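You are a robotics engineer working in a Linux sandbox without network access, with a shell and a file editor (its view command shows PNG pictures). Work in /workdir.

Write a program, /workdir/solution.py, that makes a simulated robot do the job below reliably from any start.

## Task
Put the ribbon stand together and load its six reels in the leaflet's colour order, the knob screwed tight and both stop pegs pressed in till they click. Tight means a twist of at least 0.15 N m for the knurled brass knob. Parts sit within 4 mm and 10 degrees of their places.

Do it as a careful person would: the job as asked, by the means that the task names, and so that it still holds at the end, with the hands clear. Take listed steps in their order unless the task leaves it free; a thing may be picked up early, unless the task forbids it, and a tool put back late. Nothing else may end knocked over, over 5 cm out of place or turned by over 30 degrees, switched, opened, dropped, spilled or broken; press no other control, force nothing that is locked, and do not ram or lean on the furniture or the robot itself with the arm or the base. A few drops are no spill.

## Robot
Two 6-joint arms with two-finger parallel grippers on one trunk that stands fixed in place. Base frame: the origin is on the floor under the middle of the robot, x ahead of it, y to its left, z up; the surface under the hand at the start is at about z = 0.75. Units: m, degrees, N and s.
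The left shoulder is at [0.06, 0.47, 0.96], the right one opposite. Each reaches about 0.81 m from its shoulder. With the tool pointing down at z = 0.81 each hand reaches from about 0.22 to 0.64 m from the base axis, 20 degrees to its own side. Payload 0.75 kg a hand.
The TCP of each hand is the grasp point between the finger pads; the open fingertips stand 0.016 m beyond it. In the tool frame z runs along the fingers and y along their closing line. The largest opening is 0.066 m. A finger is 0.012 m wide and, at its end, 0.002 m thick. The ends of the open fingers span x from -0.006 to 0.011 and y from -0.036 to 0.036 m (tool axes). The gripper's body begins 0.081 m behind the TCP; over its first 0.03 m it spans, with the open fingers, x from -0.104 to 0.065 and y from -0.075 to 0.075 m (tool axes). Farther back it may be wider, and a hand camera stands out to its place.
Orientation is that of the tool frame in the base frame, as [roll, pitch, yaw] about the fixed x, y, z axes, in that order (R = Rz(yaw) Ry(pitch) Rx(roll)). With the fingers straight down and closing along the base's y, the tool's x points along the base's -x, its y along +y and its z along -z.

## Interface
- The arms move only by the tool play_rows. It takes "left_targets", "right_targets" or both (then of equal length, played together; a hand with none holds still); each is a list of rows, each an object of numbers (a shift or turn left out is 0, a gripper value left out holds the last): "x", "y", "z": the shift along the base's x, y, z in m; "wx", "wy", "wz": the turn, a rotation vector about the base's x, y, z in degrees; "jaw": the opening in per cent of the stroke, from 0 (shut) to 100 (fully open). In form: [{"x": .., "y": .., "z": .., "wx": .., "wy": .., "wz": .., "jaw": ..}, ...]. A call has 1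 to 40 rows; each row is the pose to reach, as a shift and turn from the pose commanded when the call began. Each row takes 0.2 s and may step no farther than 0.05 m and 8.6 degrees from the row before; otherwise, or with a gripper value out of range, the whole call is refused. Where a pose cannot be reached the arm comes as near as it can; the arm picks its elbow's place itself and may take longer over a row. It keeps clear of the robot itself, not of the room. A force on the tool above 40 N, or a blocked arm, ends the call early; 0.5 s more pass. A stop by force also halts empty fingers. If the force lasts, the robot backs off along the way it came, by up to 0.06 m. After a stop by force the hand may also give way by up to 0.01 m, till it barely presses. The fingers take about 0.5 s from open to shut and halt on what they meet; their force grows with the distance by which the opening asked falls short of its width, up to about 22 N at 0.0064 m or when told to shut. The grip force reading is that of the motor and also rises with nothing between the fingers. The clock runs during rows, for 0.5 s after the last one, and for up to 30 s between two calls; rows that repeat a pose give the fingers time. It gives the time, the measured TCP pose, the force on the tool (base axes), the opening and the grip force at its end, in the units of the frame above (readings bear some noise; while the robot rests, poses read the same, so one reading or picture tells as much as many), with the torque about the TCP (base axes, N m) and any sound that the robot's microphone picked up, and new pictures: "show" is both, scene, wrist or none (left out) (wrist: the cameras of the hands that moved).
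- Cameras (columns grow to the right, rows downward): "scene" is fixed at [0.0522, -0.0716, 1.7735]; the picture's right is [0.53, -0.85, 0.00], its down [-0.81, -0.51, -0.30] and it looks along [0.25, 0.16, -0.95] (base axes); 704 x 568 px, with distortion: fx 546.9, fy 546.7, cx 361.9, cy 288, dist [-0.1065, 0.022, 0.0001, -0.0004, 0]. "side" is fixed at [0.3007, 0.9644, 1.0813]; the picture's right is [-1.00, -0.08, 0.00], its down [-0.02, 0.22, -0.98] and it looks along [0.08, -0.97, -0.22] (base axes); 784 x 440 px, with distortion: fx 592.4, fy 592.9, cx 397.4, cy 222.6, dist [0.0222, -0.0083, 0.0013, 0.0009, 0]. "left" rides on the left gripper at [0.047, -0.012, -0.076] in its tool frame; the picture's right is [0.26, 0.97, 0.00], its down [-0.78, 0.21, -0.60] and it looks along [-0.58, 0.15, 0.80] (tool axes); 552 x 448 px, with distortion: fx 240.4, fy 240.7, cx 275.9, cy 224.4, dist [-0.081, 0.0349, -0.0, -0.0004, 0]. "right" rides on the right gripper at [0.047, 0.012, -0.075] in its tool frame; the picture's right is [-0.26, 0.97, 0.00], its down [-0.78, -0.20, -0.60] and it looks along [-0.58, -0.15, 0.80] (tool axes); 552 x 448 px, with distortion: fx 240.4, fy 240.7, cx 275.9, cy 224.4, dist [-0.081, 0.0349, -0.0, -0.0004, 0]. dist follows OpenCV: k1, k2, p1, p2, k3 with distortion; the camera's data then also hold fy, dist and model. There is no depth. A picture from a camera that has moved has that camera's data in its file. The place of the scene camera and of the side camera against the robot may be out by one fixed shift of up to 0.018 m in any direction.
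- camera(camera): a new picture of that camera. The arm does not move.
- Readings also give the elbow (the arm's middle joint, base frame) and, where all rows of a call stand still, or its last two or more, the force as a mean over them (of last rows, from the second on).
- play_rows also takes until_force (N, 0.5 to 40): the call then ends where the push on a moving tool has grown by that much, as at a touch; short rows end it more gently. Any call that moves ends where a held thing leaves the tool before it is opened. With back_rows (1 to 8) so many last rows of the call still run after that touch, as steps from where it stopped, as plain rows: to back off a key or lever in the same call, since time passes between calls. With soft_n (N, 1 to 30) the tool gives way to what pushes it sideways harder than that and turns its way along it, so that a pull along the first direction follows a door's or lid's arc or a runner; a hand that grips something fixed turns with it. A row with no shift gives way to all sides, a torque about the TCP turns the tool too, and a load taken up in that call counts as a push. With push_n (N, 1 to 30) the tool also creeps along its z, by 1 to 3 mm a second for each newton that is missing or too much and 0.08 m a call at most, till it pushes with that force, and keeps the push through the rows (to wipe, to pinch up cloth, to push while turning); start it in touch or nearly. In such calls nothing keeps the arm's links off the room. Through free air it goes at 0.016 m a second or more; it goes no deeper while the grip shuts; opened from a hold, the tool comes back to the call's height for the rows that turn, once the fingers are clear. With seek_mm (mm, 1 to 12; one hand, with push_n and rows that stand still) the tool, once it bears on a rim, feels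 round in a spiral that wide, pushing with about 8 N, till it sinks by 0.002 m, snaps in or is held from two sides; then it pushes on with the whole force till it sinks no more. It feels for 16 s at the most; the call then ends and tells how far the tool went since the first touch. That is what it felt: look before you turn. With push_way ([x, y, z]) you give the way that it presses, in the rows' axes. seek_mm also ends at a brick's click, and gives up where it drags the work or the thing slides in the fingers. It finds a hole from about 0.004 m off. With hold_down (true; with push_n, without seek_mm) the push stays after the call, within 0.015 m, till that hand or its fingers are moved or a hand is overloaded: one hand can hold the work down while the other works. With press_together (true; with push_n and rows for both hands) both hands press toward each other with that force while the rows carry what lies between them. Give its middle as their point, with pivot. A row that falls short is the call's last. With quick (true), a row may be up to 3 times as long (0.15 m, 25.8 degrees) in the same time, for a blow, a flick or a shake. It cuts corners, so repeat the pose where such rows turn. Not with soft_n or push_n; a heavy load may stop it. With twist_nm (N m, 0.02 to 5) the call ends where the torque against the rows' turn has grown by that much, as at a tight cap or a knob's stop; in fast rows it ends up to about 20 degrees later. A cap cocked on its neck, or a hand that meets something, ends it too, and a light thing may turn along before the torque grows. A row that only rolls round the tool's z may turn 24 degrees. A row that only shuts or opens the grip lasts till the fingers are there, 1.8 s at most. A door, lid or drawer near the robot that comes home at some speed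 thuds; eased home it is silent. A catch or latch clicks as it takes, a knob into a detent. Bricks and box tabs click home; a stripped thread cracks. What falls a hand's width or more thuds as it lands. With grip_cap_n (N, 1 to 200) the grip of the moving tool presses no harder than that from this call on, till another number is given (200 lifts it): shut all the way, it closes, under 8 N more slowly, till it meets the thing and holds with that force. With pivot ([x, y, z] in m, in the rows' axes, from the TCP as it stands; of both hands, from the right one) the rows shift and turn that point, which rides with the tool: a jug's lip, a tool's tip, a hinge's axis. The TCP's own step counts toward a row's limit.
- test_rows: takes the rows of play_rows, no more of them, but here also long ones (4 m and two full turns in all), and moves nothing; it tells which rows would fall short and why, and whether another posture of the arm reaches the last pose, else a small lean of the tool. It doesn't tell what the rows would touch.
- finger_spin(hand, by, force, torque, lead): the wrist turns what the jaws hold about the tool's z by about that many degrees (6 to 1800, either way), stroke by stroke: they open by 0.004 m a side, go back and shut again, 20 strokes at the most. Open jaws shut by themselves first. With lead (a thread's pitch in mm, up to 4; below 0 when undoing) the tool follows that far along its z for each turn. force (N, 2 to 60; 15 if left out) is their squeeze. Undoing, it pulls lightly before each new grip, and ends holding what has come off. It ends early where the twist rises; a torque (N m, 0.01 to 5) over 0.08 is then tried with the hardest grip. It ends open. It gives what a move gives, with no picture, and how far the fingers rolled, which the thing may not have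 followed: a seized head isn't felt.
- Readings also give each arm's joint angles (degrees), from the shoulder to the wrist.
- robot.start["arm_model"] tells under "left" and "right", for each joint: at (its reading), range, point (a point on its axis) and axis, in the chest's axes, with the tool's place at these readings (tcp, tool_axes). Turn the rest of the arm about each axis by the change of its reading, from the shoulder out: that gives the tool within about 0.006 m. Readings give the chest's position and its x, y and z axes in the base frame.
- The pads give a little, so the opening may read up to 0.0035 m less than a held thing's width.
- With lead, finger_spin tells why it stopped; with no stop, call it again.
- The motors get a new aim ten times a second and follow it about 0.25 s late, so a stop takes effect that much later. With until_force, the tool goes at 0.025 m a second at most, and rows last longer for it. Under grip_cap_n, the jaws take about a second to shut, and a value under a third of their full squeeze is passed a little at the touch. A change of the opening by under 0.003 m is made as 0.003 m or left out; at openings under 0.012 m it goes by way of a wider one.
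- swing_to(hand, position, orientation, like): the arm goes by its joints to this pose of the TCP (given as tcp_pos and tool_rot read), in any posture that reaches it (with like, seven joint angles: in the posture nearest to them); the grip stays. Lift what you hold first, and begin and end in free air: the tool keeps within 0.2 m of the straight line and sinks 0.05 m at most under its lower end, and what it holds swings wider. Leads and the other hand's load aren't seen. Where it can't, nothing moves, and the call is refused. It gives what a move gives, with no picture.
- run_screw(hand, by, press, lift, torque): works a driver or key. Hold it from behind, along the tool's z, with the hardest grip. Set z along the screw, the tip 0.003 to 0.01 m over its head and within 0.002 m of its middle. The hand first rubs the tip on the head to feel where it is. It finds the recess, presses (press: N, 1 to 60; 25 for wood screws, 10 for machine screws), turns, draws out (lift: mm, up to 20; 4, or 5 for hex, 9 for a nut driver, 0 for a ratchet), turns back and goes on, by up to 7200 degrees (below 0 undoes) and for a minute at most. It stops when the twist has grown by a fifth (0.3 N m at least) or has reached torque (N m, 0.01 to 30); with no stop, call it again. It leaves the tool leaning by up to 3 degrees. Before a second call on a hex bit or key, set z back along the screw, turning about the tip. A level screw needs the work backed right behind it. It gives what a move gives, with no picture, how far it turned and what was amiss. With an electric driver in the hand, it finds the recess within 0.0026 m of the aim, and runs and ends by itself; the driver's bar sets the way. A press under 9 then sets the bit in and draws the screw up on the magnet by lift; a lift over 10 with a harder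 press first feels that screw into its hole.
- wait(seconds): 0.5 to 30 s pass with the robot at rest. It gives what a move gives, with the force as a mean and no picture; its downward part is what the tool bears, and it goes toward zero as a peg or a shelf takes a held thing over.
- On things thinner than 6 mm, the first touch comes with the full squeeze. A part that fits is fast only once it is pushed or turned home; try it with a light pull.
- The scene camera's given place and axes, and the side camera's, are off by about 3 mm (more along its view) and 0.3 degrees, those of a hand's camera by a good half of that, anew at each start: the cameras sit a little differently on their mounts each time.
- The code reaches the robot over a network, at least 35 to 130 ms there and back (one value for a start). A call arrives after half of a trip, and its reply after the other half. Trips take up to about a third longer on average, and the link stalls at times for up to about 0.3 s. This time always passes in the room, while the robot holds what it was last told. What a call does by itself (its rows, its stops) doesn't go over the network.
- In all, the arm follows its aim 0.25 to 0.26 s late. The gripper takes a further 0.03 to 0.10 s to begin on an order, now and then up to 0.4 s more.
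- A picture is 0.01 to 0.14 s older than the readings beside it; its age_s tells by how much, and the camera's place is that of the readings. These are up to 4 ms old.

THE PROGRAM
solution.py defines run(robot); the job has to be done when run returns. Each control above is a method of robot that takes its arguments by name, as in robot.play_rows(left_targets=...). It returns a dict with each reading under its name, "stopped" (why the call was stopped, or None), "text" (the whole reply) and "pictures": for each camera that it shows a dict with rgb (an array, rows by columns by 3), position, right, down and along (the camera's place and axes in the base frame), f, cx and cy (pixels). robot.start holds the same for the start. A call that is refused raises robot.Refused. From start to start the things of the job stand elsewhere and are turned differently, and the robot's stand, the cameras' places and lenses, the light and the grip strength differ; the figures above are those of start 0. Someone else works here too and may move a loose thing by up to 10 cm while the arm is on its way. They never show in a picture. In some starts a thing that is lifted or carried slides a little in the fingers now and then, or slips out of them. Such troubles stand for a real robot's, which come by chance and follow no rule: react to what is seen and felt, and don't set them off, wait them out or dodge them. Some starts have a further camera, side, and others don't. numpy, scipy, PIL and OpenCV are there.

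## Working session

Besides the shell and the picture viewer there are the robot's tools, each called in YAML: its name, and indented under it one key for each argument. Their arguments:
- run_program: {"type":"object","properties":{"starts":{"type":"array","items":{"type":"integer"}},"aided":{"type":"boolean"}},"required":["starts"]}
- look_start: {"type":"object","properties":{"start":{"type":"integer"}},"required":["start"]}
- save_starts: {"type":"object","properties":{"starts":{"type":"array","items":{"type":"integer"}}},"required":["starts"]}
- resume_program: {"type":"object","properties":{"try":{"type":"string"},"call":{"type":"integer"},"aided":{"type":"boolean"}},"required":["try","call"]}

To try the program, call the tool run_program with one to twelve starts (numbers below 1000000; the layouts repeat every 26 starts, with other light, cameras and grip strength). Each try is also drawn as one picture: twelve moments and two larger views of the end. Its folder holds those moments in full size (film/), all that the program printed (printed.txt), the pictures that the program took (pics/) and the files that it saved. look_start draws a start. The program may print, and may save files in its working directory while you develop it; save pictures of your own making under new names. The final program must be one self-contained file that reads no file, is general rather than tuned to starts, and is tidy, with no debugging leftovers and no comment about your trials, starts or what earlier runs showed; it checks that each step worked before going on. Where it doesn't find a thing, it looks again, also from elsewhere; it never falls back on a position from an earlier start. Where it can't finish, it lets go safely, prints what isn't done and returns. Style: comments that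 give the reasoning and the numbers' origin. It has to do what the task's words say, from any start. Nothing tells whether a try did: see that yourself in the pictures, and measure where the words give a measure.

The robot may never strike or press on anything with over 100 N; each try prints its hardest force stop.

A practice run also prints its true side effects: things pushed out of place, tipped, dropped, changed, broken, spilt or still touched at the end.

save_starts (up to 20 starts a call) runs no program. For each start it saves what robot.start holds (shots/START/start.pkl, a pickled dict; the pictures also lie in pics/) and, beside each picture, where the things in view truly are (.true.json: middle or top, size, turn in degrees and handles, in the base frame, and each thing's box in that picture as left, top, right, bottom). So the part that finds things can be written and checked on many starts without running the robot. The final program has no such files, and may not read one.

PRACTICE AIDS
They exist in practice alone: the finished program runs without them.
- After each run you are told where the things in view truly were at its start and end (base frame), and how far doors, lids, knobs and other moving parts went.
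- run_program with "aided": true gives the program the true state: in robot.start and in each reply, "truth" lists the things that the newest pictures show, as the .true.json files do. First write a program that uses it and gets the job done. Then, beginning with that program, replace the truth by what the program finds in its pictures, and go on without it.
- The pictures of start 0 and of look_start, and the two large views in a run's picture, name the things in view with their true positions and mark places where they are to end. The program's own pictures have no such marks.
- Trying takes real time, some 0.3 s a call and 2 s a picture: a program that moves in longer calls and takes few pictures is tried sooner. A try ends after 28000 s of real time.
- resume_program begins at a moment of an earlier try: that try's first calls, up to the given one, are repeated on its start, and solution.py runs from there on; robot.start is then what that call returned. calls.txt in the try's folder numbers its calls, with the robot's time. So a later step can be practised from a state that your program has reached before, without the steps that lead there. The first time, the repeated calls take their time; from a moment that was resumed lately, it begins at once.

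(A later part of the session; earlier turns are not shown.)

```bash
cd /workdir; cat src/g_plan.py src/h_hand.py src/z_main.py
```

```text
# ---------------------------------------------------------------------------
# Planning: which hand takes a part how, where it is handed over, and where the stand must stand.
# ---------------------------------------------------------------------------
STANDOFF = 0.07         # a hand looks at a part from this far back along its fingers
LIFT = 0.05             # and lifts it this far, over the other parts
PEEK = 0.022            # a held part hides the stud, so the hand looks past it from either side
RELAY_COST = 2.5        # putting a part down and taking it again, on the scale of Arm.strain

# A way holds a part's poses (stand axes) as it goes on, once for each turn that the part is free to make.
Way = namedtuple("Way", "kind poses costs")
Grasp = namedtuple("Grasp", "cost arm site hold")


def stud_way(kind, turns, height):
    """Down over the stud, for a part of that height."""
    top = STUD_TOP + height / 2
    run = pose(None, [(0, 0, top + 0.03), (0, PEEK, top + 0.012), (0, -PEEK, top + 0.012), (0, 0, SEAT + 0.024)])
    return Way(kind, pose(rot_z(vec(*turns)))[:, None] @ run, np.zeros(len(turns)))


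def end_way(kind, turn, points):
    """At an end of the bar, turned as `turn` says or up to 30 degrees off that about the part's axis."""
    spins = vec(0, 15, -15, 30, -30)
    return Way(kind, pose((turn @ rot_z(spins))[:, None], points), np.abs(spins) / 15)


def reel_way(end, place):
    return end_way(REEL, frame((end, 0, 0), -UP), [(end * x, 0, BAR_AXIS) for x in (0.16, place + 0.015)])


def peg_way(end):
    seated = BAR_AXIS + ROD_RADIUS + PEG_HEAD / 2
    return end_way(PEG, frame(UP, (end, 0, 0)), [(end * (PEG_HOLE + 0.02), 0, seated + 0.03), (end * PEG_HOLE, 0, seated)])


BAR_WAY = stud_way(BAR, (0, 180), HUB_HEIGHT)
KNOB_WAY = stud_way(KNOB, range(0, 360, 45), KNOB_HEIGHT)
END_WAYS = [way for end in (-1, 1) for way in (reel_way(end, REEL_PLACES[0]), peg_way(end))]


class Planner:
    def __init__(self, cell):
        self.cell = cell
        self.failures = Counter()       # a grasp or a move that has failed gives way to the next best

    def way_costs(self, arm, way, part, stands, obstacles):
        """The cost of each turn of a way, for a part that lies so in the hand, at one stand pose or many."""
        return arm.strain(stands[..., None, None, :, :] @ way.poses @ inv(part), way.kind.opening, obstacles) + way.costs

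    def best_turn(self, arm, way, part):
        """The cost and the end pose of the best turn of a way, with the stand where it is."""
        costs = self.way_costs(arm, way, part, self.cell.stand.pose, self.cell.obstacles(*self.assembly()))
        return costs.min(), way.poses[costs.argmin(), -1]

    def assembly(self):
        stand = self.cell.stand
        return [part for part in self.cell.parts if part is stand or part.rides(stand)]

    def grasp_costs(self, arm, thing, sites, part, obstacles):
        """The cost of taking a part up from each site, or of putting it down there."""
        tools = sites @ inv(part)
        run = [tools @ pose(None, (0, 0, -back)) for back in (0.0, STANDOFF / 2, STANDOFF)] + [shifted(tools, LIFT * UP)]
        return arm.strain(np.stack(run, -3), thing.kind.opening, obstacles)

    def grasps(self, thing, avoid=()):
        """For each arm and hold, the best way to take a part from where it lies."""
        sites = np.array([turned(thing.pose, rot_z(spin)) for spin in thing.rest.spins])
        obstacles, found = self.cell.obstacles(thing, also=avoid), []
        for arm, hold in product(self.cell.arms, thing.rest.holds):
            costs = self.grasp_costs(arm, thing, sites, hold.part, obstacles) + hold.cost
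            costs += 0.7 * self.failures[thing, arm, id(hold)]
            if np.isfinite(costs.min()):
                found.append(Grasp(costs.min(), arm, sites[costs.argmin()], hold))
        return sorted(found, key=lambda grasp: grasp.cost)

    def best_few(self, grasps, count=4):
        return [grasp for arm in self.cell.arms for grasp in [g for g in grasps if g.arm is arm][:count]]

    def onward(self, rest, way):
        """The holds from a rest that lead onto the stand, as grasps with no site."""
        grasps = [Grasp(self.best_turn(arm, way, hold.part)[0] + hold.cost, arm, None, hold)
                  for arm, hold in product(self.cell.arms, rest.holds) if hold.final]
        return sorted((grasp for grasp in grasps if np.isfinite(grasp.cost)), key=lambda grasp: grasp.cost)

    def site_costs(self, thing, sites, things):
        """What it costs to lay a part at each site: it needs bare table, and room among the things."""
        balls = thing.shape.balls
        centres = moved_balls(sites, balls)
        bare = (self.cell.bare[cell_of(centres)] - balls[:, 3]).min(-1)
        room = Obstacles(things, None).clearance(centres, balls[:, 3]).min(-1)
        # A peg may roll, so the edge of the table is kept at a distance.
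        return np.where((bare > 0.012) & (room > 0.012), 2 * np.maximum(1 - bare / 0.05, 0) + (1 - room / 0.05), np.inf)

    def lay_down(self, thing, grasps, onward=None, avoid=(), run=()):
        """The best of the grasps and a site to lay the part at, from which one of `onward` takes it up again.

        The site leaves room for the things to `avoid`, and for the stand to slide through the poses of `run`.
        """
        rest = thing.rest
        x, y = np.mgrid[0.24:0.66:0.025, -0.45:0.6:0.025].reshape(2, -1, 1)
        sites = rest.at(x, y, vec(*ALL_ROUND))
        costs = self.site_costs(thing, sites, [*self.cell.known(thing), *avoid, *(Thing("room", STAND, place=T) for T in run)])
        free = np.isfinite(costs).any(1)
        sites, costs = sites[free], costs[free] + np.linalg.norm(sites[free][..., :3, 3] - thing.pose[:3, 3], axis=-1)
        obstacles = Obstacles([other for other in self.cell.known(thing) if not other.rides(thing)] + list(avoid),
                              self.cell.clutter)
        if onward is not None:
            taking = np.min([np.full(costs.shape, np.inf)] + [
                self.grasp_costs(grasp.arm, thing, sites, grasp.hold.part, obstacles) + grasp.cost
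                for grasp in self.best_few(onward, 3)], axis=0)
            costs = costs + np.min([np.roll(taking, -spin // 15, 1) for spin in rest.spins], axis=0)
        sites, costs = sites[np.isfinite(costs)], costs[np.isfinite(costs)]
        best = (np.inf, None, None)
        for grasp in self.best_few(grasps) if len(sites) else ():
            total = costs + grasp.cost + self.grasp_costs(grasp.arm, thing, sites, grasp.hold.part, obstacles)
            best = min(best, (total.min(), grasp, sites[total.argmin()]), key=lambda entry: entry[0])
        return best

    def fetch(self, thing, way):
        """The grasp to begin with, and the site to lay the part at if that grasp doesn't lead onto the stand."""
        grasps, onward = self.grasps(thing), self.onward(thing.rest, way)
        best = min([(grasp.cost + next_.cost - grasp.hold.cost, grasp, None) for grasp, next_ in product(grasps, onward)
                    if grasp.arm is next_.arm and grasp.hold is next_.hold] + [(np.inf, None, None)],
                   key=lambda entry: entry[0])
        if best[0] > RELAY_COST + 1.0:
            cost, grasp, site = self.lay_down(thing, grasps, onward)
            best = min(best, (cost + RELAY_COST, grasp, site), key=lambda entry: entry[0])
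        return best

    def work_costs(self, stands, ways):
        """How awkward the ways are, each with its best arm, for each of these poses of the stand."""
        obstacles = Obstacles([self.cell.leaflet, self.cell.platform], self.cell.clutter)
        costs = np.zeros(len(stands))
        for way in ways:
            able = np.isfinite(costs)
            part = way.kind.rests[0].holds[0].part
            costs[able] += np.min([self.way_costs(arm, way, part, stands[able], obstacles).min(-1)
                                   for arm in self.cell.arms], axis=0)
        return costs

    def stand_site(self, ways):
        """The grasp and the run of poses for sliding the stand to where the ways are easy, or a first stage of that."""
        stand, here = self.cell.stand, self.cell.stand.pose
        goals = np.mgrid[0.28:0.6:0.015, -0.3:0.4:0.015, -105:106:15].reshape(3, -1).T
        best = self.slide(goals - here[:3, 3] * (1, 1, 0), ways)
        for length, way in product((0.05, 0.075, 0.1, 0.125), range(0, 360, 45)) if best[0] > 6 * RELAY_COST else ():
            cost, grasp, run = self.slide(length * heading(way) + np.outer((-30, 0, 30), UP), [])
            if grasp is not None:
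                stand.put(run[-1])
                cost += self.slide(goals - run[-1, :3, 3] * (1, 1, 0), ways)[0]
                stand.put(here)
                best = min(best, (cost, grasp, run), key=lambda entry: entry[0])
        return best[1:]

    def slide(self, moves, ways):
        """The cost, the grasp and the run for the best of these moves (x, y, turn) of the stand."""
        cell, stand = self.cell, self.cell.stand
        loose = cell.loose()
        fixed = [thing for thing in cell.known(*loose, *self.assembly()) if thing.carrier is None]
        start = vec(*stand.pose[:2, 3], stand.yaw())
        moves = moves[np.linalg.norm(moves[:, :2], axis=1) < 0.3]
        sites = stand.rest.at(*(start + moves).T)
        costs = np.abs(moves[:, 2]) / 90 + 4 * np.linalg.norm(moves[:, :2], axis=1) + self.site_costs(stand, sites, fixed)
        costs[np.isfinite(costs)] += 1.5 * self.work_costs(sites[np.isfinite(costs)], ways)
        moves, costs = moves[np.isfinite(costs)], costs[np.isfinite(costs)]
        # It goes straight, or to get round something, first along x or y alone.
        even = np.linspace(0, 1, 13)
        early, late = np.minimum(2 * even, 1), np.maximum(2 * even - 1, 0)
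        shares = np.stack([np.column_stack(parts) for parts in ((even,) * 3, (early, late, late), (late, early, late))])
        runs = stand.rest.at(*np.moveaxis(start + (moves[:, None, None] * shares).reshape(-1, len(even), 3), -1, 0))
        costs = (costs[:, None] + (0.0, 0.3, 0.3)).ravel()

        def add(more):
            able = np.isfinite(costs + more)
            return runs[able], (costs + more)[able]

        for thing in fixed:
            runs, costs = add(np.where(self.in_way(runs, thing), np.inf, 0.0))
        for part in loose:
            # A part in the way must be laid aside; one close by is harder to take.
            aside = RELAY_COST + 10 * self.failures[part] if self.grasps(part) else np.inf
            runs, costs = add(np.where(self.in_way(runs, part), aside, 1.5 * np.maximum(1 - self.gaps(runs[:, -1], part) / 0.05, 0)))
        shortlist = np.argsort(costs)[:200]
        runs, costs, obstacles = runs[shortlist], costs[shortlist], Obstacles(fixed, cell.clutter)
        best = (np.inf, None, None)
        for grasp in self.best_few(self.grasps(stand), 8) if len(runs) else ():
            total = costs + grasp.cost + self.grasp_costs(grasp.arm, stand, runs[:, -1], grasp.hold.part, obstacles)
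            total += grasp.arm.strain(runs[:, ::2] @ inv(grasp.hold.part), 0.03, obstacles) / 2
            best = min(best, (total.min(), grasp, runs[total.argmin()]), key=lambda entry: entry[0])
        return best

    def in_way(self, runs, thing):
        """Whether the stand comes within 12 mm of a thing on each run, or nearer than it is already."""
        if thing.kind.rests[0] is None:
            balls = self.cell.stand.shape.balls
            gaps = Obstacles([thing], None).clearance(moved_balls(runs, balls), balls[:, 3]).min(-1)
        else:
            gaps = self.gaps(runs, thing)
        return gaps.min(-1) < np.minimum(0.012, gaps[..., 0] - 0.001)

    def gaps(self, stands, part):
        """How far a part lies from the stand at each of these poses."""
        balls = part.shape.balls
        centres = moved_balls(inv(stands) @ part.pose, balls)
        return (self.cell.stand.shape.distance(centres) - balls[:, 3]).min(-1)


# ---------------------------------------------------------------------------
# Handling: taking parts up, laying them down, and moving the stand.
# ---------------------------------------------------------------------------
class Handler:
    def __init__(self, cell):
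        self.cell, self.planner = cell, Planner(cell)

    def grip(self, part, grasp):
        """Come in along the fingers, looking twice on the way, and grip the part."""
        cell, arm, held = self.cell, grasp.arm, grasp.hold.part
        middle = apply(inv(held), GRIP) * UP        # the point of the part's axis between the pads

        def tool(back):
            return part.pose @ inv(held) @ pose(None, (0, 0, -back))

        part.put(grasp.site)
        self.planner.failures[part, arm, id(grasp.hold)] += 1
        cell.move(arm, tool(STANDOFF), part.kind.opening)
        arm.way_out = arm.pose
        for back, reach in ((0.03, 0.02), (0.0, 0.004)):
            cell.watch(arm.look(), part, reach, middle)
            arm.settle(tool(back), way=arm.pose[:3, 2], within=0.001, tries=3)
            if gap(arm.pose, tool(back))[0] > 0.005:
                raise Trouble(f"the {arm.hand} hand does not get to the {part.name}")
        arm.set_jaw(0.0, 4)
        # The pads centre the part and square it; about their closing line it stays as it lay.
        lay = inv(arm.pose) @ part.pose
        shift = (apply(lay, middle) - apply(held, middle)) * (1, 0, 1)
        turn = rot_y(rotvec(lay[:3, :3] @ held[:3, :3].T)[1])
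        part.put(arm.pose @ turned(shifted(held, shift), turn, middle), arm)
        part.askew = False
        cell.check_grip(arm)
        self.planner.failures[part, arm, id(grasp.hold)] -= 1

    def pick(self, part, grasp):
        arm = grasp.arm
        self.grip(part, grasp)
        arm.way_out = shifted(arm.pose, LIFT * UP)
        arm.withdraw()
        self.cell.measure_hold(arm, arm.look())

    def slide_stand(self, grasp, run):
        """At long reach the shoulder can't lift the stand, so it slides. Aiming 12 mm high takes off most of its weight."""
        arm, stand = grasp.arm, self.cell.stand
        self.grip(stand, grasp)
        tools = run @ inv(stand.rest.at(*stand.pose[:2, 3], stand.yaw())) @ arm.pose
        try:
            legs = [arm.line(shifted(A, 0.012 * UP), shifted(B, 0.012 * UP), 0.008) for A, B in zip(tools, tools[1:])]
            if not all(legs):
                raise Trouble(f"the {arm.hand} arm can't slide the stand that way")
            arm.follow(sum(legs, []))
            arm.glide(tools[-1])
        finally:
            arm.relax()
            stand.put(stand.rest.at(*stand.pose[:2, 3], stand.yaw()))
            self.let_go(arm, STAND.opening, arm.pose @ pose(None, (0, 0, -STANDOFF)))

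    def put_down(self, arm, site):
        """Lower the held part at a site till the table bears it, and let go."""
        cell, part = self.cell, self.cell.held(arm)

        def tool(up):
            T = site @ inv(part.local)
            tips = np.vstack([apply(T, on_finger(FINGER_BLADE, sign, arm.width)) for sign in (-1, 1)])
            return shifted(T, (up + max(0.0, TABLE + 0.002 - tips[:, 2].min())) * UP)

        cell.move(arm, tool(LIFT))
        cell.measure_hold(arm, arm.look())
        arm.way_out = arm.pose
        arm.glide(tool(0.01), rest=0)
        # The table's height is known to some 1.5 mm, and the soft arm takes up that much.
        arm.glide(tool(-0.0015), 0.003)
        arm.relax()
        part.put(part.levelled(shifted(part.pose, (site[2, 3] - part.pose[2, 3]) * UP)))
        self.let_go(arm, part.kind.opening, arm.pose @ pose(None, (0, 0, -STANDOFF)))

    def let_go(self, arm, opening, way_out):
        arm.way_out = way_out
        arm.set_jaw(opening)
        arm.withdraw()

    def set_down(self, arm, onward=None):
        """Find a site for the held part, as it lies in the fingers now, and put it there."""
        part = self.cell.held(arm)
        for held, next_ in product((part.local, part.rest.holds[0].part), (onward, None)):
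            _, _, site = self.planner.lay_down(part, [Grasp(0.0, arm, None, Hold(held, 0.0, False))], next_)
            if site is not None:
                part.put(arm.pose @ held, arm)
                return self.put_down(arm, site)
        raise Trouble(f"there is no room for the {part.name}")

    def lay_aside(self, part, avoid, run=()):
        """Move a part off the stand's run, to where it can still be taken when something stands as `avoid` says."""
        _, grasp, site = self.planner.lay_down(part, self.planner.grasps(part), None, avoid, run)
        if grasp is None:
            self.planner.failures[part] += 1
            raise Trouble(f"the {part.name} can't be moved out of the way")
        self.pick(part, grasp)
        self.put_down(grasp.arm, site)
        self.cell.survey()

    def fetch(self, part, way):
        """Get the part into a hand so that it can go its way; gives the arm and the turn that suits the way best.

        No hand reaches all of the table and both ends of the bar, so the part may be handed over by way of the table.
        """
        cell, planner = self.cell, self.planner
        for _ in range(6):
            if part.carrier is None:
                cell.require(part)
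                _, grasp, site = planner.fetch(part, way)
                if grasp is None:
                    self.free(part)
                    continue
                try:
                    self.pick(part, grasp)
                except Moved:
                    if part.missing:
                        raise
                    # The hand has seen how it lies now.
                    grasp.arm.withdraw()
                    continue
                if site is not None:
                    self.put_down(grasp.arm, site)
                    cell.survey()
                    continue
            arm = part.carrier
            cost, end = planner.best_turn(arm, way, part.local)
            suits = any(hold.final and hold.near(part.local) for hold in part.rest.holds)
            if np.isfinite(cost) and suits and not part.askew:
                return arm, end[:3, :3]
            self.set_down(arm, planner.onward(part.rest, way))
            cell.survey()
        raise Trouble(f"no hand gets a good hold of the {part.name}")

    def free(self, part):
        """Clear away the nearest neighbour of a part that no hand can get at."""
        room = Thing("room", Kind(Shape().rod(2, (0, 0, 0), 0.02, 0.07, "card")), place=pose(None, part.pose[:3, 3]))
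        near = [(other.shape.distance(apply(inv(other.pose), part.pose[:3, 3])), other)
                for other in self.cell.loose() if other is not part and self.planner.grasps(other)]
        distance, other = min(near, key=lambda entry: entry[0], default=(np.inf, None))
        if distance > 0.1:
            raise Trouble(f"no hand can get at the {part.name}")
        self.lay_aside(other, [room])

    def place_stand(self, ways, bearable):
        """Slide the stand to where the ways are easy, if they cost more than `bearable` where it is."""
        cell, planner, stand = self.cell, self.planner, self.cell.stand
        for _ in range(12):
            cell.require(stand)
            cost = planner.work_costs(stand.pose[None], ways)[0]
            if cost <= bearable:
                return
            grasp, run = planner.stand_site(ways)
            if grasp is None or planner.work_costs(run[-1:], ways)[0] > cost - 1.0:
                break
            in_way = [part for part in cell.loose() if planner.in_way(run, part)]
            if in_way:
                self.lay_aside(in_way[0], [Thing("room", LOADED, place=run[-1])], run[1:])
            else:
                self.slide_stand(grasp, run)
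                cell.survey()
        if not np.isfinite(cost):
            raise Trouble("the stand can't be brought within reach of both hands")

    def clear_round_stand(self):
        """Move the parts that would be hard to get at once the stand is loaded."""
        room = [Thing("room", LOADED, place=self.cell.stand.pose)]
        for part in self.cell.loose():
            now, later = (min([grasp.cost for grasp in self.planner.grasps(part, avoid)] + [np.inf]) for avoid in ((), room))
            if later > now + RELAY_COST:
                self.lay_aside(part, room)


def run(robot):
    job, steps = Job(Cell(robot)), None
    try:
        job.attempt("finding the arms' errors", job.cell.calibrate, 3)
        job.attempt("reading the leaflet", job.cell.require, 2)
        steps = job.steps()
        while steps:
            job.attempt(steps[0].name, partial(job.do, steps))
            steps.pop(0)
    except Trouble as trouble:
        print(trouble)
    with suppress(Trouble):
        job.finish()
    if steps == []:
        print("Done: the stand is together, loaded and pegged.")
    else:
        print("Not done:", ", ".join(step.name for step in steps) if steps else "all of the job")
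```

```bash
cd /workdir; cat src/f_cell.py
```

```text
# ---------------------------------------------------------------------------
# The work cell: the link to the robot, and what is known of the things in it.
# ---------------------------------------------------------------------------
# Hand poses (for the left; x, y, z, turn, tilt, way of tilt) that show the table from all
# sides and turn every joint a good deal, so that their offsets can be told apart.
VIEWS = ((0.30, 0.30, 0.96, -25, 0, 0), (0.27, 0.08, 0.95, 0, 25, -30), (0.47, 0.18, 0.97, -165, 0, 0),
         (0.45, 0.28, 0.96, -100, 30, -90), (0.42, 0.20, 0.96, 90, 55, -90))


class Moved(Trouble):
    """A part was seen, but not where it was expected."""


class Cell:
    def __init__(self, robot):
        self.robot = robot
        self.arms = [Arm(self, hand, robot.start) for hand in SIDE]
        self.stand, self.bar = Thing("stand", STAND, "walnut"), Thing("cross bar", BAR, "beech")
        self.knob, self.block = Thing("knob", KNOB, "brass"), Thing("spare block", BLOCK, "beech")
        self.reels = {colour: Thing(f"{colour} reel", REEL, colour) for colour in RIBBONS}
        self.pegs = [Thing("stop peg", PEG, "walnut") for _ in range(2)]
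        # Large and telling things come first; each that is found is ruled out for the next.
        self.parts = [self.stand, *self.reels.values(), self.bar, self.block, self.knob, *self.pegs]
        self.leaflet, self.platform = Thing("leaflet", LEAFLET), Thing("platform", PLATFORM, place=np.eye(4))
        self.order = None
        self.clicks = 0
        self.scene_error = np.eye(4)
        # The cells of the table, and how far each lies from anything but bare table and from unknown things.
        self.top = np.ones(CELLS.shape[:2], bool)
        self.bare = np.zeros(CELLS.shape[:2])
        self.clutter = np.ones(CELLS.shape[:2])

    def call(self, control, **arguments):
        try:
            reply = getattr(self.robot, control)(**arguments)
        except self.robot.Refused as refusal:
            raise Refusal(f"{control} was refused: {refusal}") from None
        self.clicks += any(line.startswith("heard") and "snap" in line for line in reply["text"].splitlines())
        if "left_tcp_pos" in reply:
            for arm in self.arms:
                arm.read(reply)
        return reply

    def known(self, *but):
        """The things whose place is known, but for those named."""
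        return [thing for thing in (self.platform, self.leaflet, *self.parts)
                if thing.known and not any(thing is other for other in but)]

    def held(self, arm):
        return next((part for part in self.parts if part.carrier is arm), None)

    def obstacles(self, *but, also=()):
        """All known things but those named and those that a hand carries."""
        return Obstacles([thing for thing in (*self.known(*but), *also) if not any(map(thing.rides, self.arms))],
                         self.clutter)

    def loose(self):
        """The parts that lie on the table and are still to go on the stand."""
        return [part for part in self.known(self.stand) if part.kind.opening and part.carrier is None]

    def travel(self, arm, q, jaw=None):
        load = [np.column_stack([moved_balls(inv(arm.pose) @ part.pose, part.shape.balls), part.shape.balls[:, 3]])
                for part in self.parts if part.rides(arm)]
        arm.travel(q, self.obstacles(), np.vstack(load + [np.zeros((0, 4))]), jaw)

    def park(self, arm):
        if np.abs(arm.q - PARKED).max() > 5.0:
            self.travel(arm, PARKED)

    def move(self, arm, T, jaw=None):
        """Send a hand to a pose in free air. Only one arm works at a time, so they never meet."""
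        for other in self.arms:
            if other is not arm:
                self.park(other)
        q = arm.posture(T)
        if q is None:
            raise Trouble(f"the {arm.hand} arm can't reach its goal")
        self.travel(arm, q, jaw)

    # -- Looking from afar --------------------------------------------------
    def scene_picture(self):
        for arm in self.arms:
            self.park(arm)
        picture = Picture(self.call("camera", camera="scene")["pictures"]["scene"])
        picture.place = picture.place @ self.scene_error
        picture.table = table_colour([picture])
        return picture

    def tour(self, arm, lift=0.0):
        """Pictures from the five views, each raised till the hand has 4 cm of room."""
        side = SIDE[arm.hand]
        for x, y, z, turn, tilt, way in VIEWS:
            T = pose(rot(np.cross(heading(side * way), UP) * tilt) @ tool_turn(side * turn), (x, side * y, z + lift))
            for _ in range(6):
                if self.obstacles(self.platform).clearance(*arm.balls(arm.margins(T)[0], STROKE)).min() < 0.04:
                    T = shifted(T, 0.01 * UP)
            if arm.posture(T) is not None:
                self.move(arm, T, None if self.held(arm) else STROKE)
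                yield arm.look()

    def find(self, picture, part):
        """Look for a part all over the table, in the way that it lay before and then in all others."""
        fit = (search(picture, part, self.known(part), [part.rest], self.top)
               or search(picture, part, self.known(part), [rest for rest in part.kind.rests if rest is not part.rest], self.top))
        if fit:
            before = part.local
            part.rest, part.missing = fit.rest, False
            part.put(part.levelled(fit.pose))
            # Reels may hide the stand's label by now, and nobody turns the stand right round.
            if part is self.stand and self.bar.rides(part) and before[:3, 0] @ part.pose[:3, 0] < 0:
                part.put(turned(part.pose, rot_z(180)))
        return bool(fit)

    def survey(self, picture=None):
        """Bring the places of all loose parts up to date, and map the free table."""
        picture = picture or self.scene_picture()
        self.top = table_top(picture)
        if self.order is None:
            self.order, self.leaflet.local = read_leaflet(picture) or (None, None)
        loose = [part for part in self.parts if part.carrier is None]
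        for part in loose:
            if part.known:
                fit = fit_thing(picture, part, [part.pose], ON_TABLE, 0.0, self.known(part))
                part.missing = (fit.share < 0.6 or gap(fit.pose, part.pose)[0] > 0.008
                                or colour_match(picture, part, fit.pose) < 0.15)
        for part in loose:
            if not part.known:
                self.find(picture, part)
        self.map_table(picture)

    def map_table(self, picture):
        lit, bare = bare_cells(picture)
        parts = [part for part in self.known(self.platform, self.leaflet) if not any(map(part.rides, self.arms))]
        # The parts stand on bare table; 8 mm round them belong to their blurred edges.
        bare = (bare & self.top) | ndimage.binary_dilation(covered(picture, parts), iterations=4)
        self.bare = GRID * ndimage.distance_transform_edt(ndimage.binary_closing(bare, iterations=2))
        clutter = ndimage.binary_opening(lit & ~bare, iterations=3)
        self.clutter = GRID * ndimage.distance_transform_edt(~clutter)

    def require(self, *parts):
        """Make sure that the parts and the leaflet are found; the hands look where the scene camera can't."""
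        def wanting():
            return [thing for thing in (self.leaflet, *parts) if not thing.known]

        for arm in self.arms:
            for picture in self.tour(arm) if wanting() and arm.table is not None else ():
                if self.order is None:
                    self.order, self.leaflet.local = read_leaflet(picture) or (None, None)
                for part in parts:
                    if not part.known:
                        self.find(picture, part)
                if not wanting():
                    break
        if wanting():
            raise Trouble(f"the {wanting()[0].name} is not to be seen")

    # -- The joints' offsets ------------------------------------------------
    def calibrate(self):
        """Find each joint's offset, each hand camera's seat and the scene camera's error.

        All three cameras look at the same parts; the errors are those that make them agree.
        """
        scene = self.scene_picture()
        self.survey(scene)
        views = []
        for arm in self.arms:
            pictures = list(self.tour(arm))
            if not arm.find_mount(pictures):
                raise Trouble(f"the {arm.hand} camera does not make out its fingers")
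            arm.table = table_colour(pictures)
            views += [(arm, picture) for picture in pictures]
        given = scene.place @ inv(self.scene_error)
        for rough in (True, False):
            marks = self.landmarks(scene, None, False)
            for arm, picture in views:
                marks += self.landmarks(arm.place(picture), arm, rough)
            misses = self.adjust(marks, given)
            scene.place = given @ self.scene_error
            for part in self.parts:
                part.missing = True
            self.survey(scene)
        for arm in self.arms:
            agreeing = {id(mark.picture) for mark, miss in zip(marks, misses) if mark.arm is arm and miss < 2.5}
            if len(agreeing) < 3:
                raise Trouble(f"the {arm.hand} camera does not agree with the others")

    def landmarks(self, picture, arm, rough):
        """Where the picture shows the reels' middles and two points each of the bar and the stand."""
        marks = []
        for part in (self.stand, self.bar, *self.reels.values()):
            if not part.known:
                continue
            if rough:
                near = np.linalg.norm((CELLS - part.pose[:3, 3])[..., :2], axis=-1) < 0.09
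                fit = search(picture, part, self.known(part), [part.rest], near, rough=True)
            else:
                fit = fit_thing(picture, part, [part.pose], ON_TABLE * (2, 2, 1, 1, 1, 3), 0.01, self.known(part))
            if fit and fit.share > 0.7 and fit.amount > (25 if part.kind is REEL else 60):
                way = np.sign(fit.pose[:3, 0] @ part.pose[:3, 0])
                for x in (0.0,) if part.kind is REEL else (-0.07, 0.07):
                    marks.append(Landmark((part.name, x), apply(part.pose, (x, 0, 0))[:2], part.rest.pose[2, 3],
                                          arm, picture, apply(fit.X, (way * x, 0, 0))))
        return marks

    def adjust(self, marks, given):
        """Solve for the errors and the landmarks' places together; gives each sighting's miss in its own scatter."""
        keys = list(dict.fromkeys(mark.key for mark in marks))
        places = np.array([next(mark.place for mark in marks if mark.key == key) for key in keys])
        # Joints read up to 6 degrees out; the scene camera sits 0.3 degrees and up to 2 cm off.
        scatter = np.concatenate([np.full(12, 3.0), np.radians(np.full(3, 0.3)), np.full(3, 0.012)])

        def misses(values):
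            rows = []
            for mark in marks:
                if mark.arm is None:
                    camera = twist(given, values[12:18])
                else:
                    offset = values[:12].reshape(2, 6)[self.arms.index(mark.arm)]
                    camera = forward(mark.arm.hand, mark.picture.q + offset)[0] @ mark.arm.mount
                point = np.append(values[18:].reshape(-1, 2)[keys.index(mark.key)], TABLE + mark.height)
                miss = frame(mark.seen, (1, 0, 0)).T @ ((point - camera[:3, 3]) @ camera[:3, :3] - mark.seen)
                # Across its ray a sighting is good to 2 mm; along it, it rests on the apparent size.
                rows.append(miss / (0.002, 0.002, 0.002 + 6 * norm(mark.seen) ** 2 / mark.picture.f))
            return np.array(rows)

        def residuals(values, weights):
            return np.concatenate([(misses(values) * weights[:, None]).ravel(), values[:18] / scatter])

        values = np.concatenate([arm.offset for arm in self.arms] + [np.zeros(6), places.ravel()])
        weights = np.ones(len(marks))
        # Wrong sightings lose their weight step by step.
        for leeway in (8.0, 4.0, 2.5, 2.5):
            values = least_squares(residuals, values, args=(weights,), x_scale="jac", max_nfev=8).x
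            sizes = np.linalg.norm(misses(values), axis=1)
            weights = 1 / (1 + (sizes / leeway) ** 2)
        for arm, offset in zip(self.arms, values[:12].reshape(2, 6)):
            arm.offset = offset
        self.scene_error = twist(np.eye(4), values[12:18])
        return sizes

    # -- Looking closely ----------------------------------------------------
    def watch(self, picture, part, reach, pivot=(0, 0, 0)):
        """Take a loose part's place from a close picture, seeking it as far as `reach`; a plan bears half of that."""
        before = part.pose
        # From afar a peg is a few pixels, and shadows mislead about which way it points.
        turns = part.rest.turns if part.kind is PEG and reach > 0.01 else (0,)
        fit = fit_thing(picture, part, [turned(before, rot_z(turn)) for turn in turns], ON_TABLE, reach, self.known(part))
        if fit.share > part.kind.share and (part.kind is STAND or colour_match(picture, part, fit.pose) > 0.1):
            part.put(part.levelled(fit.pose, pivot))
            if norm(apply(part.pose, pivot) - apply(before, pivot)) < reach / 2 + 0.004 and gap(part.pose, before)[1] < 25.0:
                return
        else:
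            part.missing = True
        raise Moved(f"the {part.name} is not where it was")

    def check_grip(self, arm, part=None):
        part = part or self.held(arm)
        if not part.kind.widths[0] < arm.width < part.kind.widths[1]:
            if part.carrier is arm:
                part.lose()
            raise Trouble(f"the {part.name} is not in the fingers")

    def measure_hold(self, arm, picture):
        """Find how the part lies in the fingers, since it may slide; tells whether the picture shows it."""
        self.check_grip(arm)
        part = self.held(arm)
        others, axes = self.known(part), arm.pose[:3, :3]
        if part.kind is PEG:
            # The margin round the fingers would hide most of a peg. Its pin is a mirror and its head
            # looks alike at any tilt, so the tilt stays as it was when the peg lay on the table.
            fit = fit_thing(picture.showing(picture.rgb), part, [part.pose], IN_HAND * (0.05, 0.02, 0.05, 1, 0.5, 1),
                            0.004, others, axes)
            fit.pose[:3, :3] = part.pose[:3, :3]
        else:
            fit = fit_thing(picture, part, [part.pose], IN_HAND, 0.0, others, axes)
            if fit.share <= part.kind.share:
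                guesses = [turned(part.pose, rot(axes[:, 1] * turn)) for turn in (0, -15, 15)]
                fit = fit_thing(picture, part, guesses, 3 * IN_HAND, 0.006, others, axes)
        if fit.share > part.kind.share:
            part.put(fit.pose, arm)
        return fit.share > part.kind.share


Landmark = namedtuple("Landmark", "key place height arm picture seen")
```

```bash
cd /workdir; cat src/e_arm.py
```

```text
# ---------------------------------------------------------------------------
# Keeping clear: the arm as balls among the things' shapes.
# ---------------------------------------------------------------------------
class Trouble(Exception):
    """A step did not work; the caller may look again and retry."""


class Refusal(Trouble):
    """The robot would not take a call; nothing has moved."""


class Obstacles:
    """Things to keep clear of, and a map of how far each cell of the table lies from unknown clutter."""

    def __init__(self, things, clutter):
        self.bodies, self.clutter = [(thing.shape, thing.pose) for thing in things], clutter

    def clearance(self, centres, radii):
        """The room round each ball, counted up to 5 cm."""
        points, radii = centres.reshape(-1, 3), np.broadcast_to(radii, centres.shape[:-1]).ravel()
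        room = np.full(len(points), 0.05)
        for shape, T in self.bodies:
            near = np.flatnonzero(np.linalg.norm(points - T[:3, 3], axis=1) < shape.size + 0.05 + radii)
            room[near] = np.minimum(room[near], shape.distance(apply(inv(T), points[near])) - radii[near])
        return room.reshape(centres.shape[:-1])

    def crowding(self, centres, radii):
        """How deep each ball is in the clutter, if that is 5 cm high."""
        above = np.maximum(centres[..., 2] - TABLE - 0.05, 0)
        return np.maximum(radii + 0.005 - np.hypot(self.clutter[cell_of(centres)], above), 0)


# The robot refuses to come nearer to its own platform than this box.
PLATFORM = Kind(Shape().box((-0.2, -0.6, 0.0), (0.187, 0.6, 0.842), "steel", edges=False))

FINGER_BALLS = np.array([(0.004, 0.002, 0.012, 0.004), (0.004, 0.003, 0.003, 0.007), (0.003, 0.006, -0.011, 0.011),
                         (0.009, 0.012, -0.028, 0.011), (-0.006, 0.012, -0.028, 0.011),
                         (0.016, 0.014, -0.052, 0.017), (-0.008, 0.014, -0.052, 0.017), (0.0, 0.014, -0.072, 0.02)])


def gripper_balls(hand, width):
    """Fingers, rail, body, wrist, the small camera (+x) and the big bracket (-x), in tool axes."""
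    fingers = [np.column_stack([on_finger(FINGER_BALLS[:, :3], sign, width), FINGER_BALLS[:, 3]]) for sign in (-1, 1)]
    lens = -0.012 * SIDE[hand]
    body = [(0.0, y, -0.098, 0.021) for y in (-0.057, -0.028, 0.0, 0.028, 0.057)] + [
        (-0.005, -0.02, -0.125, 0.033), (-0.005, 0.02, -0.125, 0.033), (-0.005, 0, -0.16, 0.036), (0, 0, -0.2, 0.045),
        (0.052, lens, -0.082, 0.015), (0.033, lens, -0.088, 0.009), (-0.045, 0, -0.135, 0.018),
        (-0.087, -0.009, -0.116, 0.02), (-0.087, 0.009, -0.116, 0.02), (-0.07, 0, -0.135, 0.024)]
    return np.vstack(fingers + [body])


def moved_balls(T, balls):
    """The centres of balls carried by one pose or many."""
    return balls[:, :3] @ np.swapaxes(T[..., :3, :3], -1, -2) + T[..., None, :3, 3]


# ---------------------------------------------------------------------------
# One arm. Its joints read true but for a fixed offset each, which the pictures reveal;
# all poses here are true ones.
# ---------------------------------------------------------------------------
STROKE = 0.066
GRIP = vec(0.004, 0.0, 0.012)     # the middle of the pads' ends, in tool axes
FOREARM_BALLS = np.array([(0.15, 0.047), (0.3, 0.04), (0.5, 0.025), (0.7, 0.03), (1.0, 0.045)])  # share, radius
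STIFFNESS = vec(160, 223, 365, 60, 130, 60)     # N m a radian: the force readings against each joint's lag
PARKED = vec(-20, -15, 100, 0, 85, 0)     # swung out to its own side, out of the scene camera's view of the parts


class Arm:
    def __init__(self, cell, hand, start):
        self.cell, self.hand = cell, hand
        self.offset = np.zeros(6)
        self.table = None       # the table's colour in this hand's camera
        self.way_out = None     # the pose in free air that the hand can go straight back to from its work
        self.read(start)
        # `aim` is the posture last commanded; `bias` is how far the dead bands' edges lie off their usual place.
        self.bias = np.zeros((2, 6))
        self.aim = self.q + self.band(self.q).mean(0)
        self.given_mount = inv(forward(hand, self.q)[0]) @ Picture(start["pictures"][hand]).place
        self.mount = self.given_mount

    def read(self, reply):
        self.width = reply[self.hand + "_grip_width"]
        self.torque = np.array(reply[self.hand + "_wrist_torque"], float)
        self.q = np.delete(np.array(reply[self.hand + "_joint angles"], float), 2)
        turn = Rotation.from_euler("xyz", reply[self.hand + "_tool_rot"], degrees=True).as_matrix()
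        # The angles read to 0.1 degree (1 mm at the hand), the pose to 0.1 mm: take the angles from it.
        q = inverse(self.hand, pose(turn, reply[self.hand + "_tcp_pos"]))
        if np.abs(q - self.q).max() < 3.0:
            self.q = q

    def tool(self, q=None):
        return forward(self.hand, (self.q if q is None else q) + self.offset)[0]

    @property
    def pose(self):
        return self.tool()

    def margins(self, T):
        """The readings at which the tool is at T, and how far each lies inside its range.

        Under 15 degrees of wrist bend the robot might flip the wrist; a nearly straight elbow
        (at 11 degrees) can't be steered outward.
        """
        q = wrap(inverse(self.hand, T) - self.offset)
        low = np.maximum(JOINT_LOW, (-180, -180, 18 - self.offset[2], -180, 11, -180))
        return q, np.minimum(q - low, JOINT_HIGH - q)

    def posture(self, T, margin=2.0):
        q, margins = self.margins(T)
        return q if margins.min() > margin else None

    def balls(self, q, width, load=np.zeros((0, 4))):
        """Centres and radii: the fingers first, then the gripper, its load and the forearm."""
        T, elbow, wrist = forward(self.hand, q + self.offset)
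        hand = np.vstack([gripper_balls(self.hand, width), load])
        forearm = wrist[..., None, :] + FOREARM_BALLS[:, :1] * (elbow - wrist)[..., None, :]
        return np.concatenate([moved_balls(T, hand), forearm], -2), np.concatenate([hand[:, 3], FOREARM_BALLS[:, 1]])

    def off_platform(self, q, width):
        """The room to the platform as the robot reckons it, which is without the offsets."""
        centres, radii = self.balls(q - self.offset, width)
        return (PLATFORM.shape.distance(centres) - radii).min(-1)

    def strain(self, runs, width, obstacles):
        """How awkward each run of tool poses is, from 0 up; infinite where it can't be done.

        A joint within 25 degrees of its end costs up to 2, and so does a gap of under 15 mm.
        """
        q, margins = self.margins(runs)
        # The last 10 degrees of the elbow give only 5 mm of reach; they are kept for corrections.
        margins = margins.min(-2) - (0, 0, 10, 0, 3, 0)
        cost = 2 * (np.maximum(1 - margins / 25, 0) ** 2).sum(-1) + 0.3 * ((q[..., 3::2] / (120, 180)) ** 2).sum(-1).max(-1)
        cost[(margins.min(-1) < 4) | (np.ptp(q, axis=-2).max(-1) > 90)] = np.inf
        able = np.isfinite(cost)
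        centres, radii = self.balls(q[able], width)
        over_table = (centres[..., 2] - radii - TABLE)[..., 2 * len(FINGER_BALLS):]
        room = np.minimum(obstacles.clearance(centres, radii).min((1, 2)), over_table.min((1, 2)))
        room = np.minimum(room, self.off_platform(q[able], width).min(1))
        cost[able] += np.where(room > 0.001, 2 * np.maximum(1 - room / 0.015, 0) ** 2, np.inf)
        cost[able] += 300 * obstacles.crowding(centres, radii).max((1, 2))
        return cost

    def band(self, q):
        """Command minus reading (degrees) at which each joint starts to turn down and up.

        The joints are springs with dry friction. At the shoulder, sag and friction grow
        with how far out the elbow and the wrist are; the figures are from small test moves.
        """
        _, elbow, wrist = forward(self.hand, q)
        out_elbow, out_wrist = (norm((p - shoulder(self.hand))[:2]) for p in (elbow, wrist))
        return self.bias + np.array([(-0.14, -0.4 - 4.7 * out_wrist, -0.78, -0.18, -0.28, -0.2),
                                     (0.14, 0.15 - 2.4 * out_elbow, 0.18, 0.22, 0.20, 0.22)])

    def aims(self, postures):
        """The commands that lead the joints through these postures, each dead band taken up."""
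        q, slack, commands = self.q.copy(), self.aim - self.q, []
        for goal in postures:
            low, high = self.band(goal)
            moves = np.abs(goal - q) > 0.1
            slack = np.clip(np.where(moves, np.where(goal > q, high, low), slack), low, high)
            q = np.where(moves, goal, q)
            commands.append(q + slack)
        return commands

    def play(self, commands, jaw=None, **options):
        """One call of rows through the commanded postures."""
        start = forward(self.hand, self.aim)[0]
        rows = []
        for command in commands:
            T = forward(self.hand, command)[0]
            values = np.concatenate([T[:3, 3] - start[:3, 3], rotvec(T[:3, :3] @ start[:3, :3].T)])
            rows.append(dict(zip(("x", "y", "z", "wx", "wy", "wz"), map(float, values))))
            if jaw is not None:
                rows[-1]["jaw"] = float(np.clip(100 * jaw / STROKE, 0, 100))
        reply = self.cell.call("play_rows", **{self.hand + "_targets": rows}, **options)
        self.aim = commands[-1]
        if reply["stopped"]:
            self.relax()
        return reply

    def swing(self, command):
        """Command a posture outright. Rows leave each joint some 0.2 degrees off its aim, this 0.05."""
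        T = forward(self.hand, command)[0]
        angles = Rotation.from_matrix(T[:3, :3]).as_euler("xyz", degrees=True)
        try:
            reply = self.cell.call("swing_to", hand=self.hand, position=T[:3, 3].tolist(),
                                   orientation=angles.tolist(), like=np.insert(command, 2, 0.0).tolist())
        except Refusal:
            return self.play([command] * 2)
        self.aim = command
        if reply["stopped"]:
            self.aim = self.q + self.band(self.q).mean(0)
            raise Trouble(f"the {self.hand} arm was stopped: {reply['stopped']}")
        return reply

    def relax(self):
        """Command the present posture, so that the arm bears on nothing."""
        self.swing(self.q + self.band(self.q).mean(0))

    def follow(self, postures, jaw=None, rest=1, **options):
        """Go through the postures, a row each, and stand for `rest` more rows."""
        commands = []
        for command in self.aims(postures):
            last = commands[-1] if commands else self.aim
            distance, angle = gap(forward(self.hand, last)[0], forward(self.hand, command)[0])
            parts = int(max(distance / 0.045, angle / 8.0)) + 1
            commands += [last + (command - last) * (k + 1) / parts for k in range(parts)]
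        commands += [commands[-1]] * rest
        # A row's turn is counted from the call's start, so no call may turn the tool half a turn.
        for first in range(0, len(commands), 21):
            reply = self.play(commands[first:first + 21], jaw, **options)
            if reply["stopped"]:
                raise Trouble(f"the {self.hand} arm was stopped: {reply['stopped']}")
        return reply

    def line(self, A, B, step, margin=1.0):
        """Postures along the straight way from pose A to pose B, or None if it leaves the arm's range."""
        distance, angle = gap(A, B)
        count = int(max(distance / step, angle / 4.0)) + 1
        postures = [self.posture(between(A, B, (k + 1) / count), margin) for k in range(count)]
        if any(q is None for q in postures) or any(np.abs(a - b).max() > 60 for a, b in zip(postures, postures[1:])):
            return None
        return postures

    def glide(self, T, step=0.008, **options):
        """Go straight to T, `step` m a row."""
        postures = self.line(self.tool(), T, step)
        if postures is None or np.abs(postures[0] - self.q).max() > 60:
            raise Trouble(f"the {self.hand} arm can't go straight to its goal")
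        return self.follow(postures, **options)

    def jacobian(self, q, tip):
        """How far tool point `tip` goes (m) and the tool turns (degrees) for a degree of each joint."""
        now, probes = self.tool(q), [self.tool(q + 0.01 * d) for d in np.eye(6)]
        return np.array([np.concatenate([apply(P, tip) - apply(now, tip), rotvec(P[:3, :3] @ now[:3, :3].T)])
                         for P in probes]).T / 0.01

    def stroke(self, T, tip, way):
        """A joint step that takes tool point `tip` 4 mm along `way` and turns every joint by a sure amount.

        A joint that hardly turns may rest anywhere in its dead band, so the tool may tilt
        by a degree about the tip to give each joint something to do.
        """
        J = self.jacobian(self.posture(T, 0.0), tip)
        turns = np.random.default_rng(0).normal(0, 1, (400, 3))
        turns /= np.linalg.norm(turns, axis=1)[:, None]
        steps = np.linalg.solve(J, np.column_stack([np.tile(0.004 * way, (400, 1)), turns]).T).T
        return steps[np.argmax((np.abs(steps[:, :5]) / (0.15, 0.25, 0.3, 0.45, 0.35)).min(1))]

    def settle(self, T, tip=GRIP, way=-UP, within=0.0005, along=0.0015, tries=5):
        """Bring tool point `tip` to its place at pose T, to `within` across `way` and `along` along it.

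        The arm backs off 5 mm and comes in along `way`. Friction then holds every joint back
        by the same amount each time (to 0.25 mm at the hand), so each miss corrects the next run.
        """
        if self.posture(T, 1.0) is None:
            raise Trouble(f"the {self.hand} arm can't reach its goal")
        step = self.stroke(T, tip, way)
        if gap(self.tool(), T)[0] > 0.008 or gap(self.tool(), T)[1] > 4.0:
            self.glide(shifted(T, -0.005 * way), rest=0)
        for attempt in range(tries):
            q = self.posture(T, 0.0)
            low, high = self.band(q)
            self.swing(q - 1.3 * step + np.where(step > 0, low, high))
            self.swing(q + np.where(step > 0, high, low))
            self.bias[(step > 0).astype(int), np.arange(6)] += (0.9 if attempt == 0 else 0.6) * (q - self.q)
            self.bias = np.clip(self.bias, -1.5, 1.5)
            miss = apply(T, tip) - apply(self.tool(), tip)
            if norm(np.cross(miss, way)) < within and abs(miss @ way) < along:
                return True
        return False

    def feel(self, T, tip, depth):
        """Settle at T and go on down in the same stroke, 2 mm at a time; tells whether `tip` met something within `depth`."""
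        self.settle(T, tip, within=0.0003)
        step, heights = self.stroke(T, tip, -UP) / 2, [apply(self.pose, tip)[2]]
        while heights[-1] > apply(T, tip)[2] - depth:
            self.swing(self.aim + step)
            heights.append(apply(self.pose, tip)[2])
            # A joint may stick for one step in free air, but not for two; these press with about 3 N.
            if len(heights) > 2 and heights[-3] - heights[-1] < 0.0014:
                return True
        return False

    def press(self, tip, force, q=None):
        """Bear straight down on what tool point `tip` touches, in this posture or in `q`; gives how far the tip went.

        Sent straight down, the springy arm would push sideways with 0.7 of its force and slide off.
        So each joint is wound up by its own share of the force, and by half of its friction.
        """
        q = self.q if q is None else q
        before, torques = apply(self.pose, tip), -force * np.degrees(self.jacobian(q, tip)[2])
        low, high = self.band(q)
        self.swing(q + np.degrees(torques / STIFFNESS) + (low + high) / 2 + np.tanh(torques) * (high - low) / 4)
        return apply(self.pose, tip) - before

    def set_jaw(self, width, rows=3, **options):
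        return self.play([self.aim] * rows, jaw=width, **options)

    def roll(self, angle, step, **options):
        """Turn the last joint alone by `angle`, `step` degrees a row; a stop ends it."""
        count = math.ceil(abs(angle) / step)
        commands = [self.aim + vec(0, 0, 0, 0, 0, angle * (k + 1) / count) for k in range(count)]
        for first in range(0, count, int(170 / step)):
            reply = self.play(commands[first:first + int(170 / step)], **options)
            if reply["stopped"]:
                break
        return reply

    def withdraw(self):
        way_out, self.way_out = self.way_out, None
        for share in (1.0, 0.6, 0.3) if way_out is not None else ():
            if self.line(self.pose, between(self.pose, way_out, share), 0.008):
                return self.glide(between(self.pose, way_out, share))

    def route(self, goal, obstacles, width, load):
        """Postures that lead to the goal posture with 15 mm of room, or as much as the two ends have."""
        def room(postures):
            centres, radii = self.balls(np.array(postures), width, load)
            least = np.minimum(obstacles.clearance(centres, radii), centres[..., 2] - radii - TABLE - 0.015).min(-1)
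            return np.minimum(least, self.off_platform(np.array(postures), width))

        def clear(corners):
            postures = []
            for a, b in zip(corners, corners[1:]):
                count = int(max(np.abs(b - a)[:3].sum() / 2.0, np.abs(b - a)[3:].sum() / 6.0)) + 1
                postures += [a + (b - a) * (k + 1) / count for k in range(count)]
            ramp = 0.001 * np.arange(len(postures))
            return np.all(room(postures) > np.minimum(np.minimum(ends[0] + ramp, ends[1] + ramp[::-1]), 0.015))

        def raised(q, lift):
            # Drawing the shoulder back lifts the hand; the wrist makes up for it.
            return np.clip(q + (0, -lift, 0, 0, lift * math.cos(math.radians(q[3])), 0),
                           np.maximum(JOINT_LOW + 5, (-180, -180, 25, -180, 15, -180)), JOINT_HIGH - 5)

        def options():
            straight = self.line(self.tool(), self.tool(goal), 0.02) if len(load) else None
            if straight and np.abs(straight[0] - self.q).max() < 30:
                yield straight[:-1]
            for a, b in ((0, 0), (8, 0), (0, 8), (8, 8), (16, 0), (0, 16), (16, 8), (8, 16), (16, 16), (25, 25)):
                yield [raised(self.q, a)] * (a > 0) + [raised(goal, b)] * (b > 0)
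            generator = np.random.default_rng(0)
            for _ in range(400):
                yield [raised(q + generator.normal(0, 1, 6) * (10, 0, 12, 12, 12, 15), generator.uniform(5, 35))
                       for q in (self.q, goal)]

        ends = room([self.q, goal]) - 0.002
        for vias in options():
            if clear([self.q] + vias + [goal]):
                return [self.q] + vias + [goal]
        raise Trouble(f"the {self.hand} arm finds no free way")

    def travel(self, goal, obstacles, load, jaw=None):
        """Go to a posture round the obstacles, easing in at the end."""
        corners = self.route(goal, obstacles, max(self.width, jaw or 0.0), load)
        postures = []
        for a, b in zip(corners, corners[1:]):
            length = max(np.abs(b - a) / (5.0, 5.0, 7.0, 7.0, 8.0, 12.0))
            count = int(max(length, gap(self.tool(a), self.tool(b))[1] / 7.0)) + 1
            shares = (np.arange(count) + 1) / count
            if b is goal:
                shares = np.concatenate([shares[:-1], 1 - vec(0.4, 0.1, 0) / count])
            postures += [a + (b - a) * share for share in shares]
        self.bias *= 0.5
        self.follow(postures, jaw)
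        if np.abs(self.q - goal).max() > 8.0:
            raise Trouble(f"the {self.hand} arm did not get where it was sent")

    def look(self):
        """A picture of the hand's camera, with its true place and the fingers masked."""
        picture = Picture(self.cell.call("camera", camera=self.hand)["pictures"][self.hand])
        picture.q, picture.opening = self.q, self.width
        return self.place(picture)

    def place(self, picture):
        picture.place, picture.table = self.tool(picture.q) @ self.mount, self.table
        picture.hidden = finger_mask(picture, self.mount, picture.opening)
        return picture

    def find_mount(self, pictures):
        """Where the camera truly sits, from the open fingers' outline; it may be 8 mm out along its view."""
        outline, spread = finger_outline(self.width), vec(0.05, 0.05, 0.05, 0.003, 0.003, 0.005)
        # The lightest of all views has the fingers on a light ground; cutting off the dark tones
        # wipes out the edges between their own faces.
        lightest = np.max([picture.rgb for picture in pictures], axis=0)
        flat = pictures[0].showing(np.maximum(lightest, 0.5 * np.percentile(lightest, 75)))
        rough = max((fit_shape(flat, outline, inv(shifted(self.given_mount, (0, y, z))), spread, (10, 7, 4, 3),
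                               prior=inv(self.given_mount))
                     for y in (-0.003, 0.0, 0.003) for z in (-0.005, 0.0, 0.005)), key=lambda fit: fit.share)
        fits = [fit_shape(picture.showing(picture.rgb), outline, rough.X, spread, (2, 2), prior=inv(self.given_mount))
                for picture in pictures]
        places = [inv(fit.X)[:3, 3] for fit in fits if fit.share > 0.7]
        if places:
            self.mount = pose(self.given_mount[:3, :3], np.median(places, axis=0))
        return bool(places)
```

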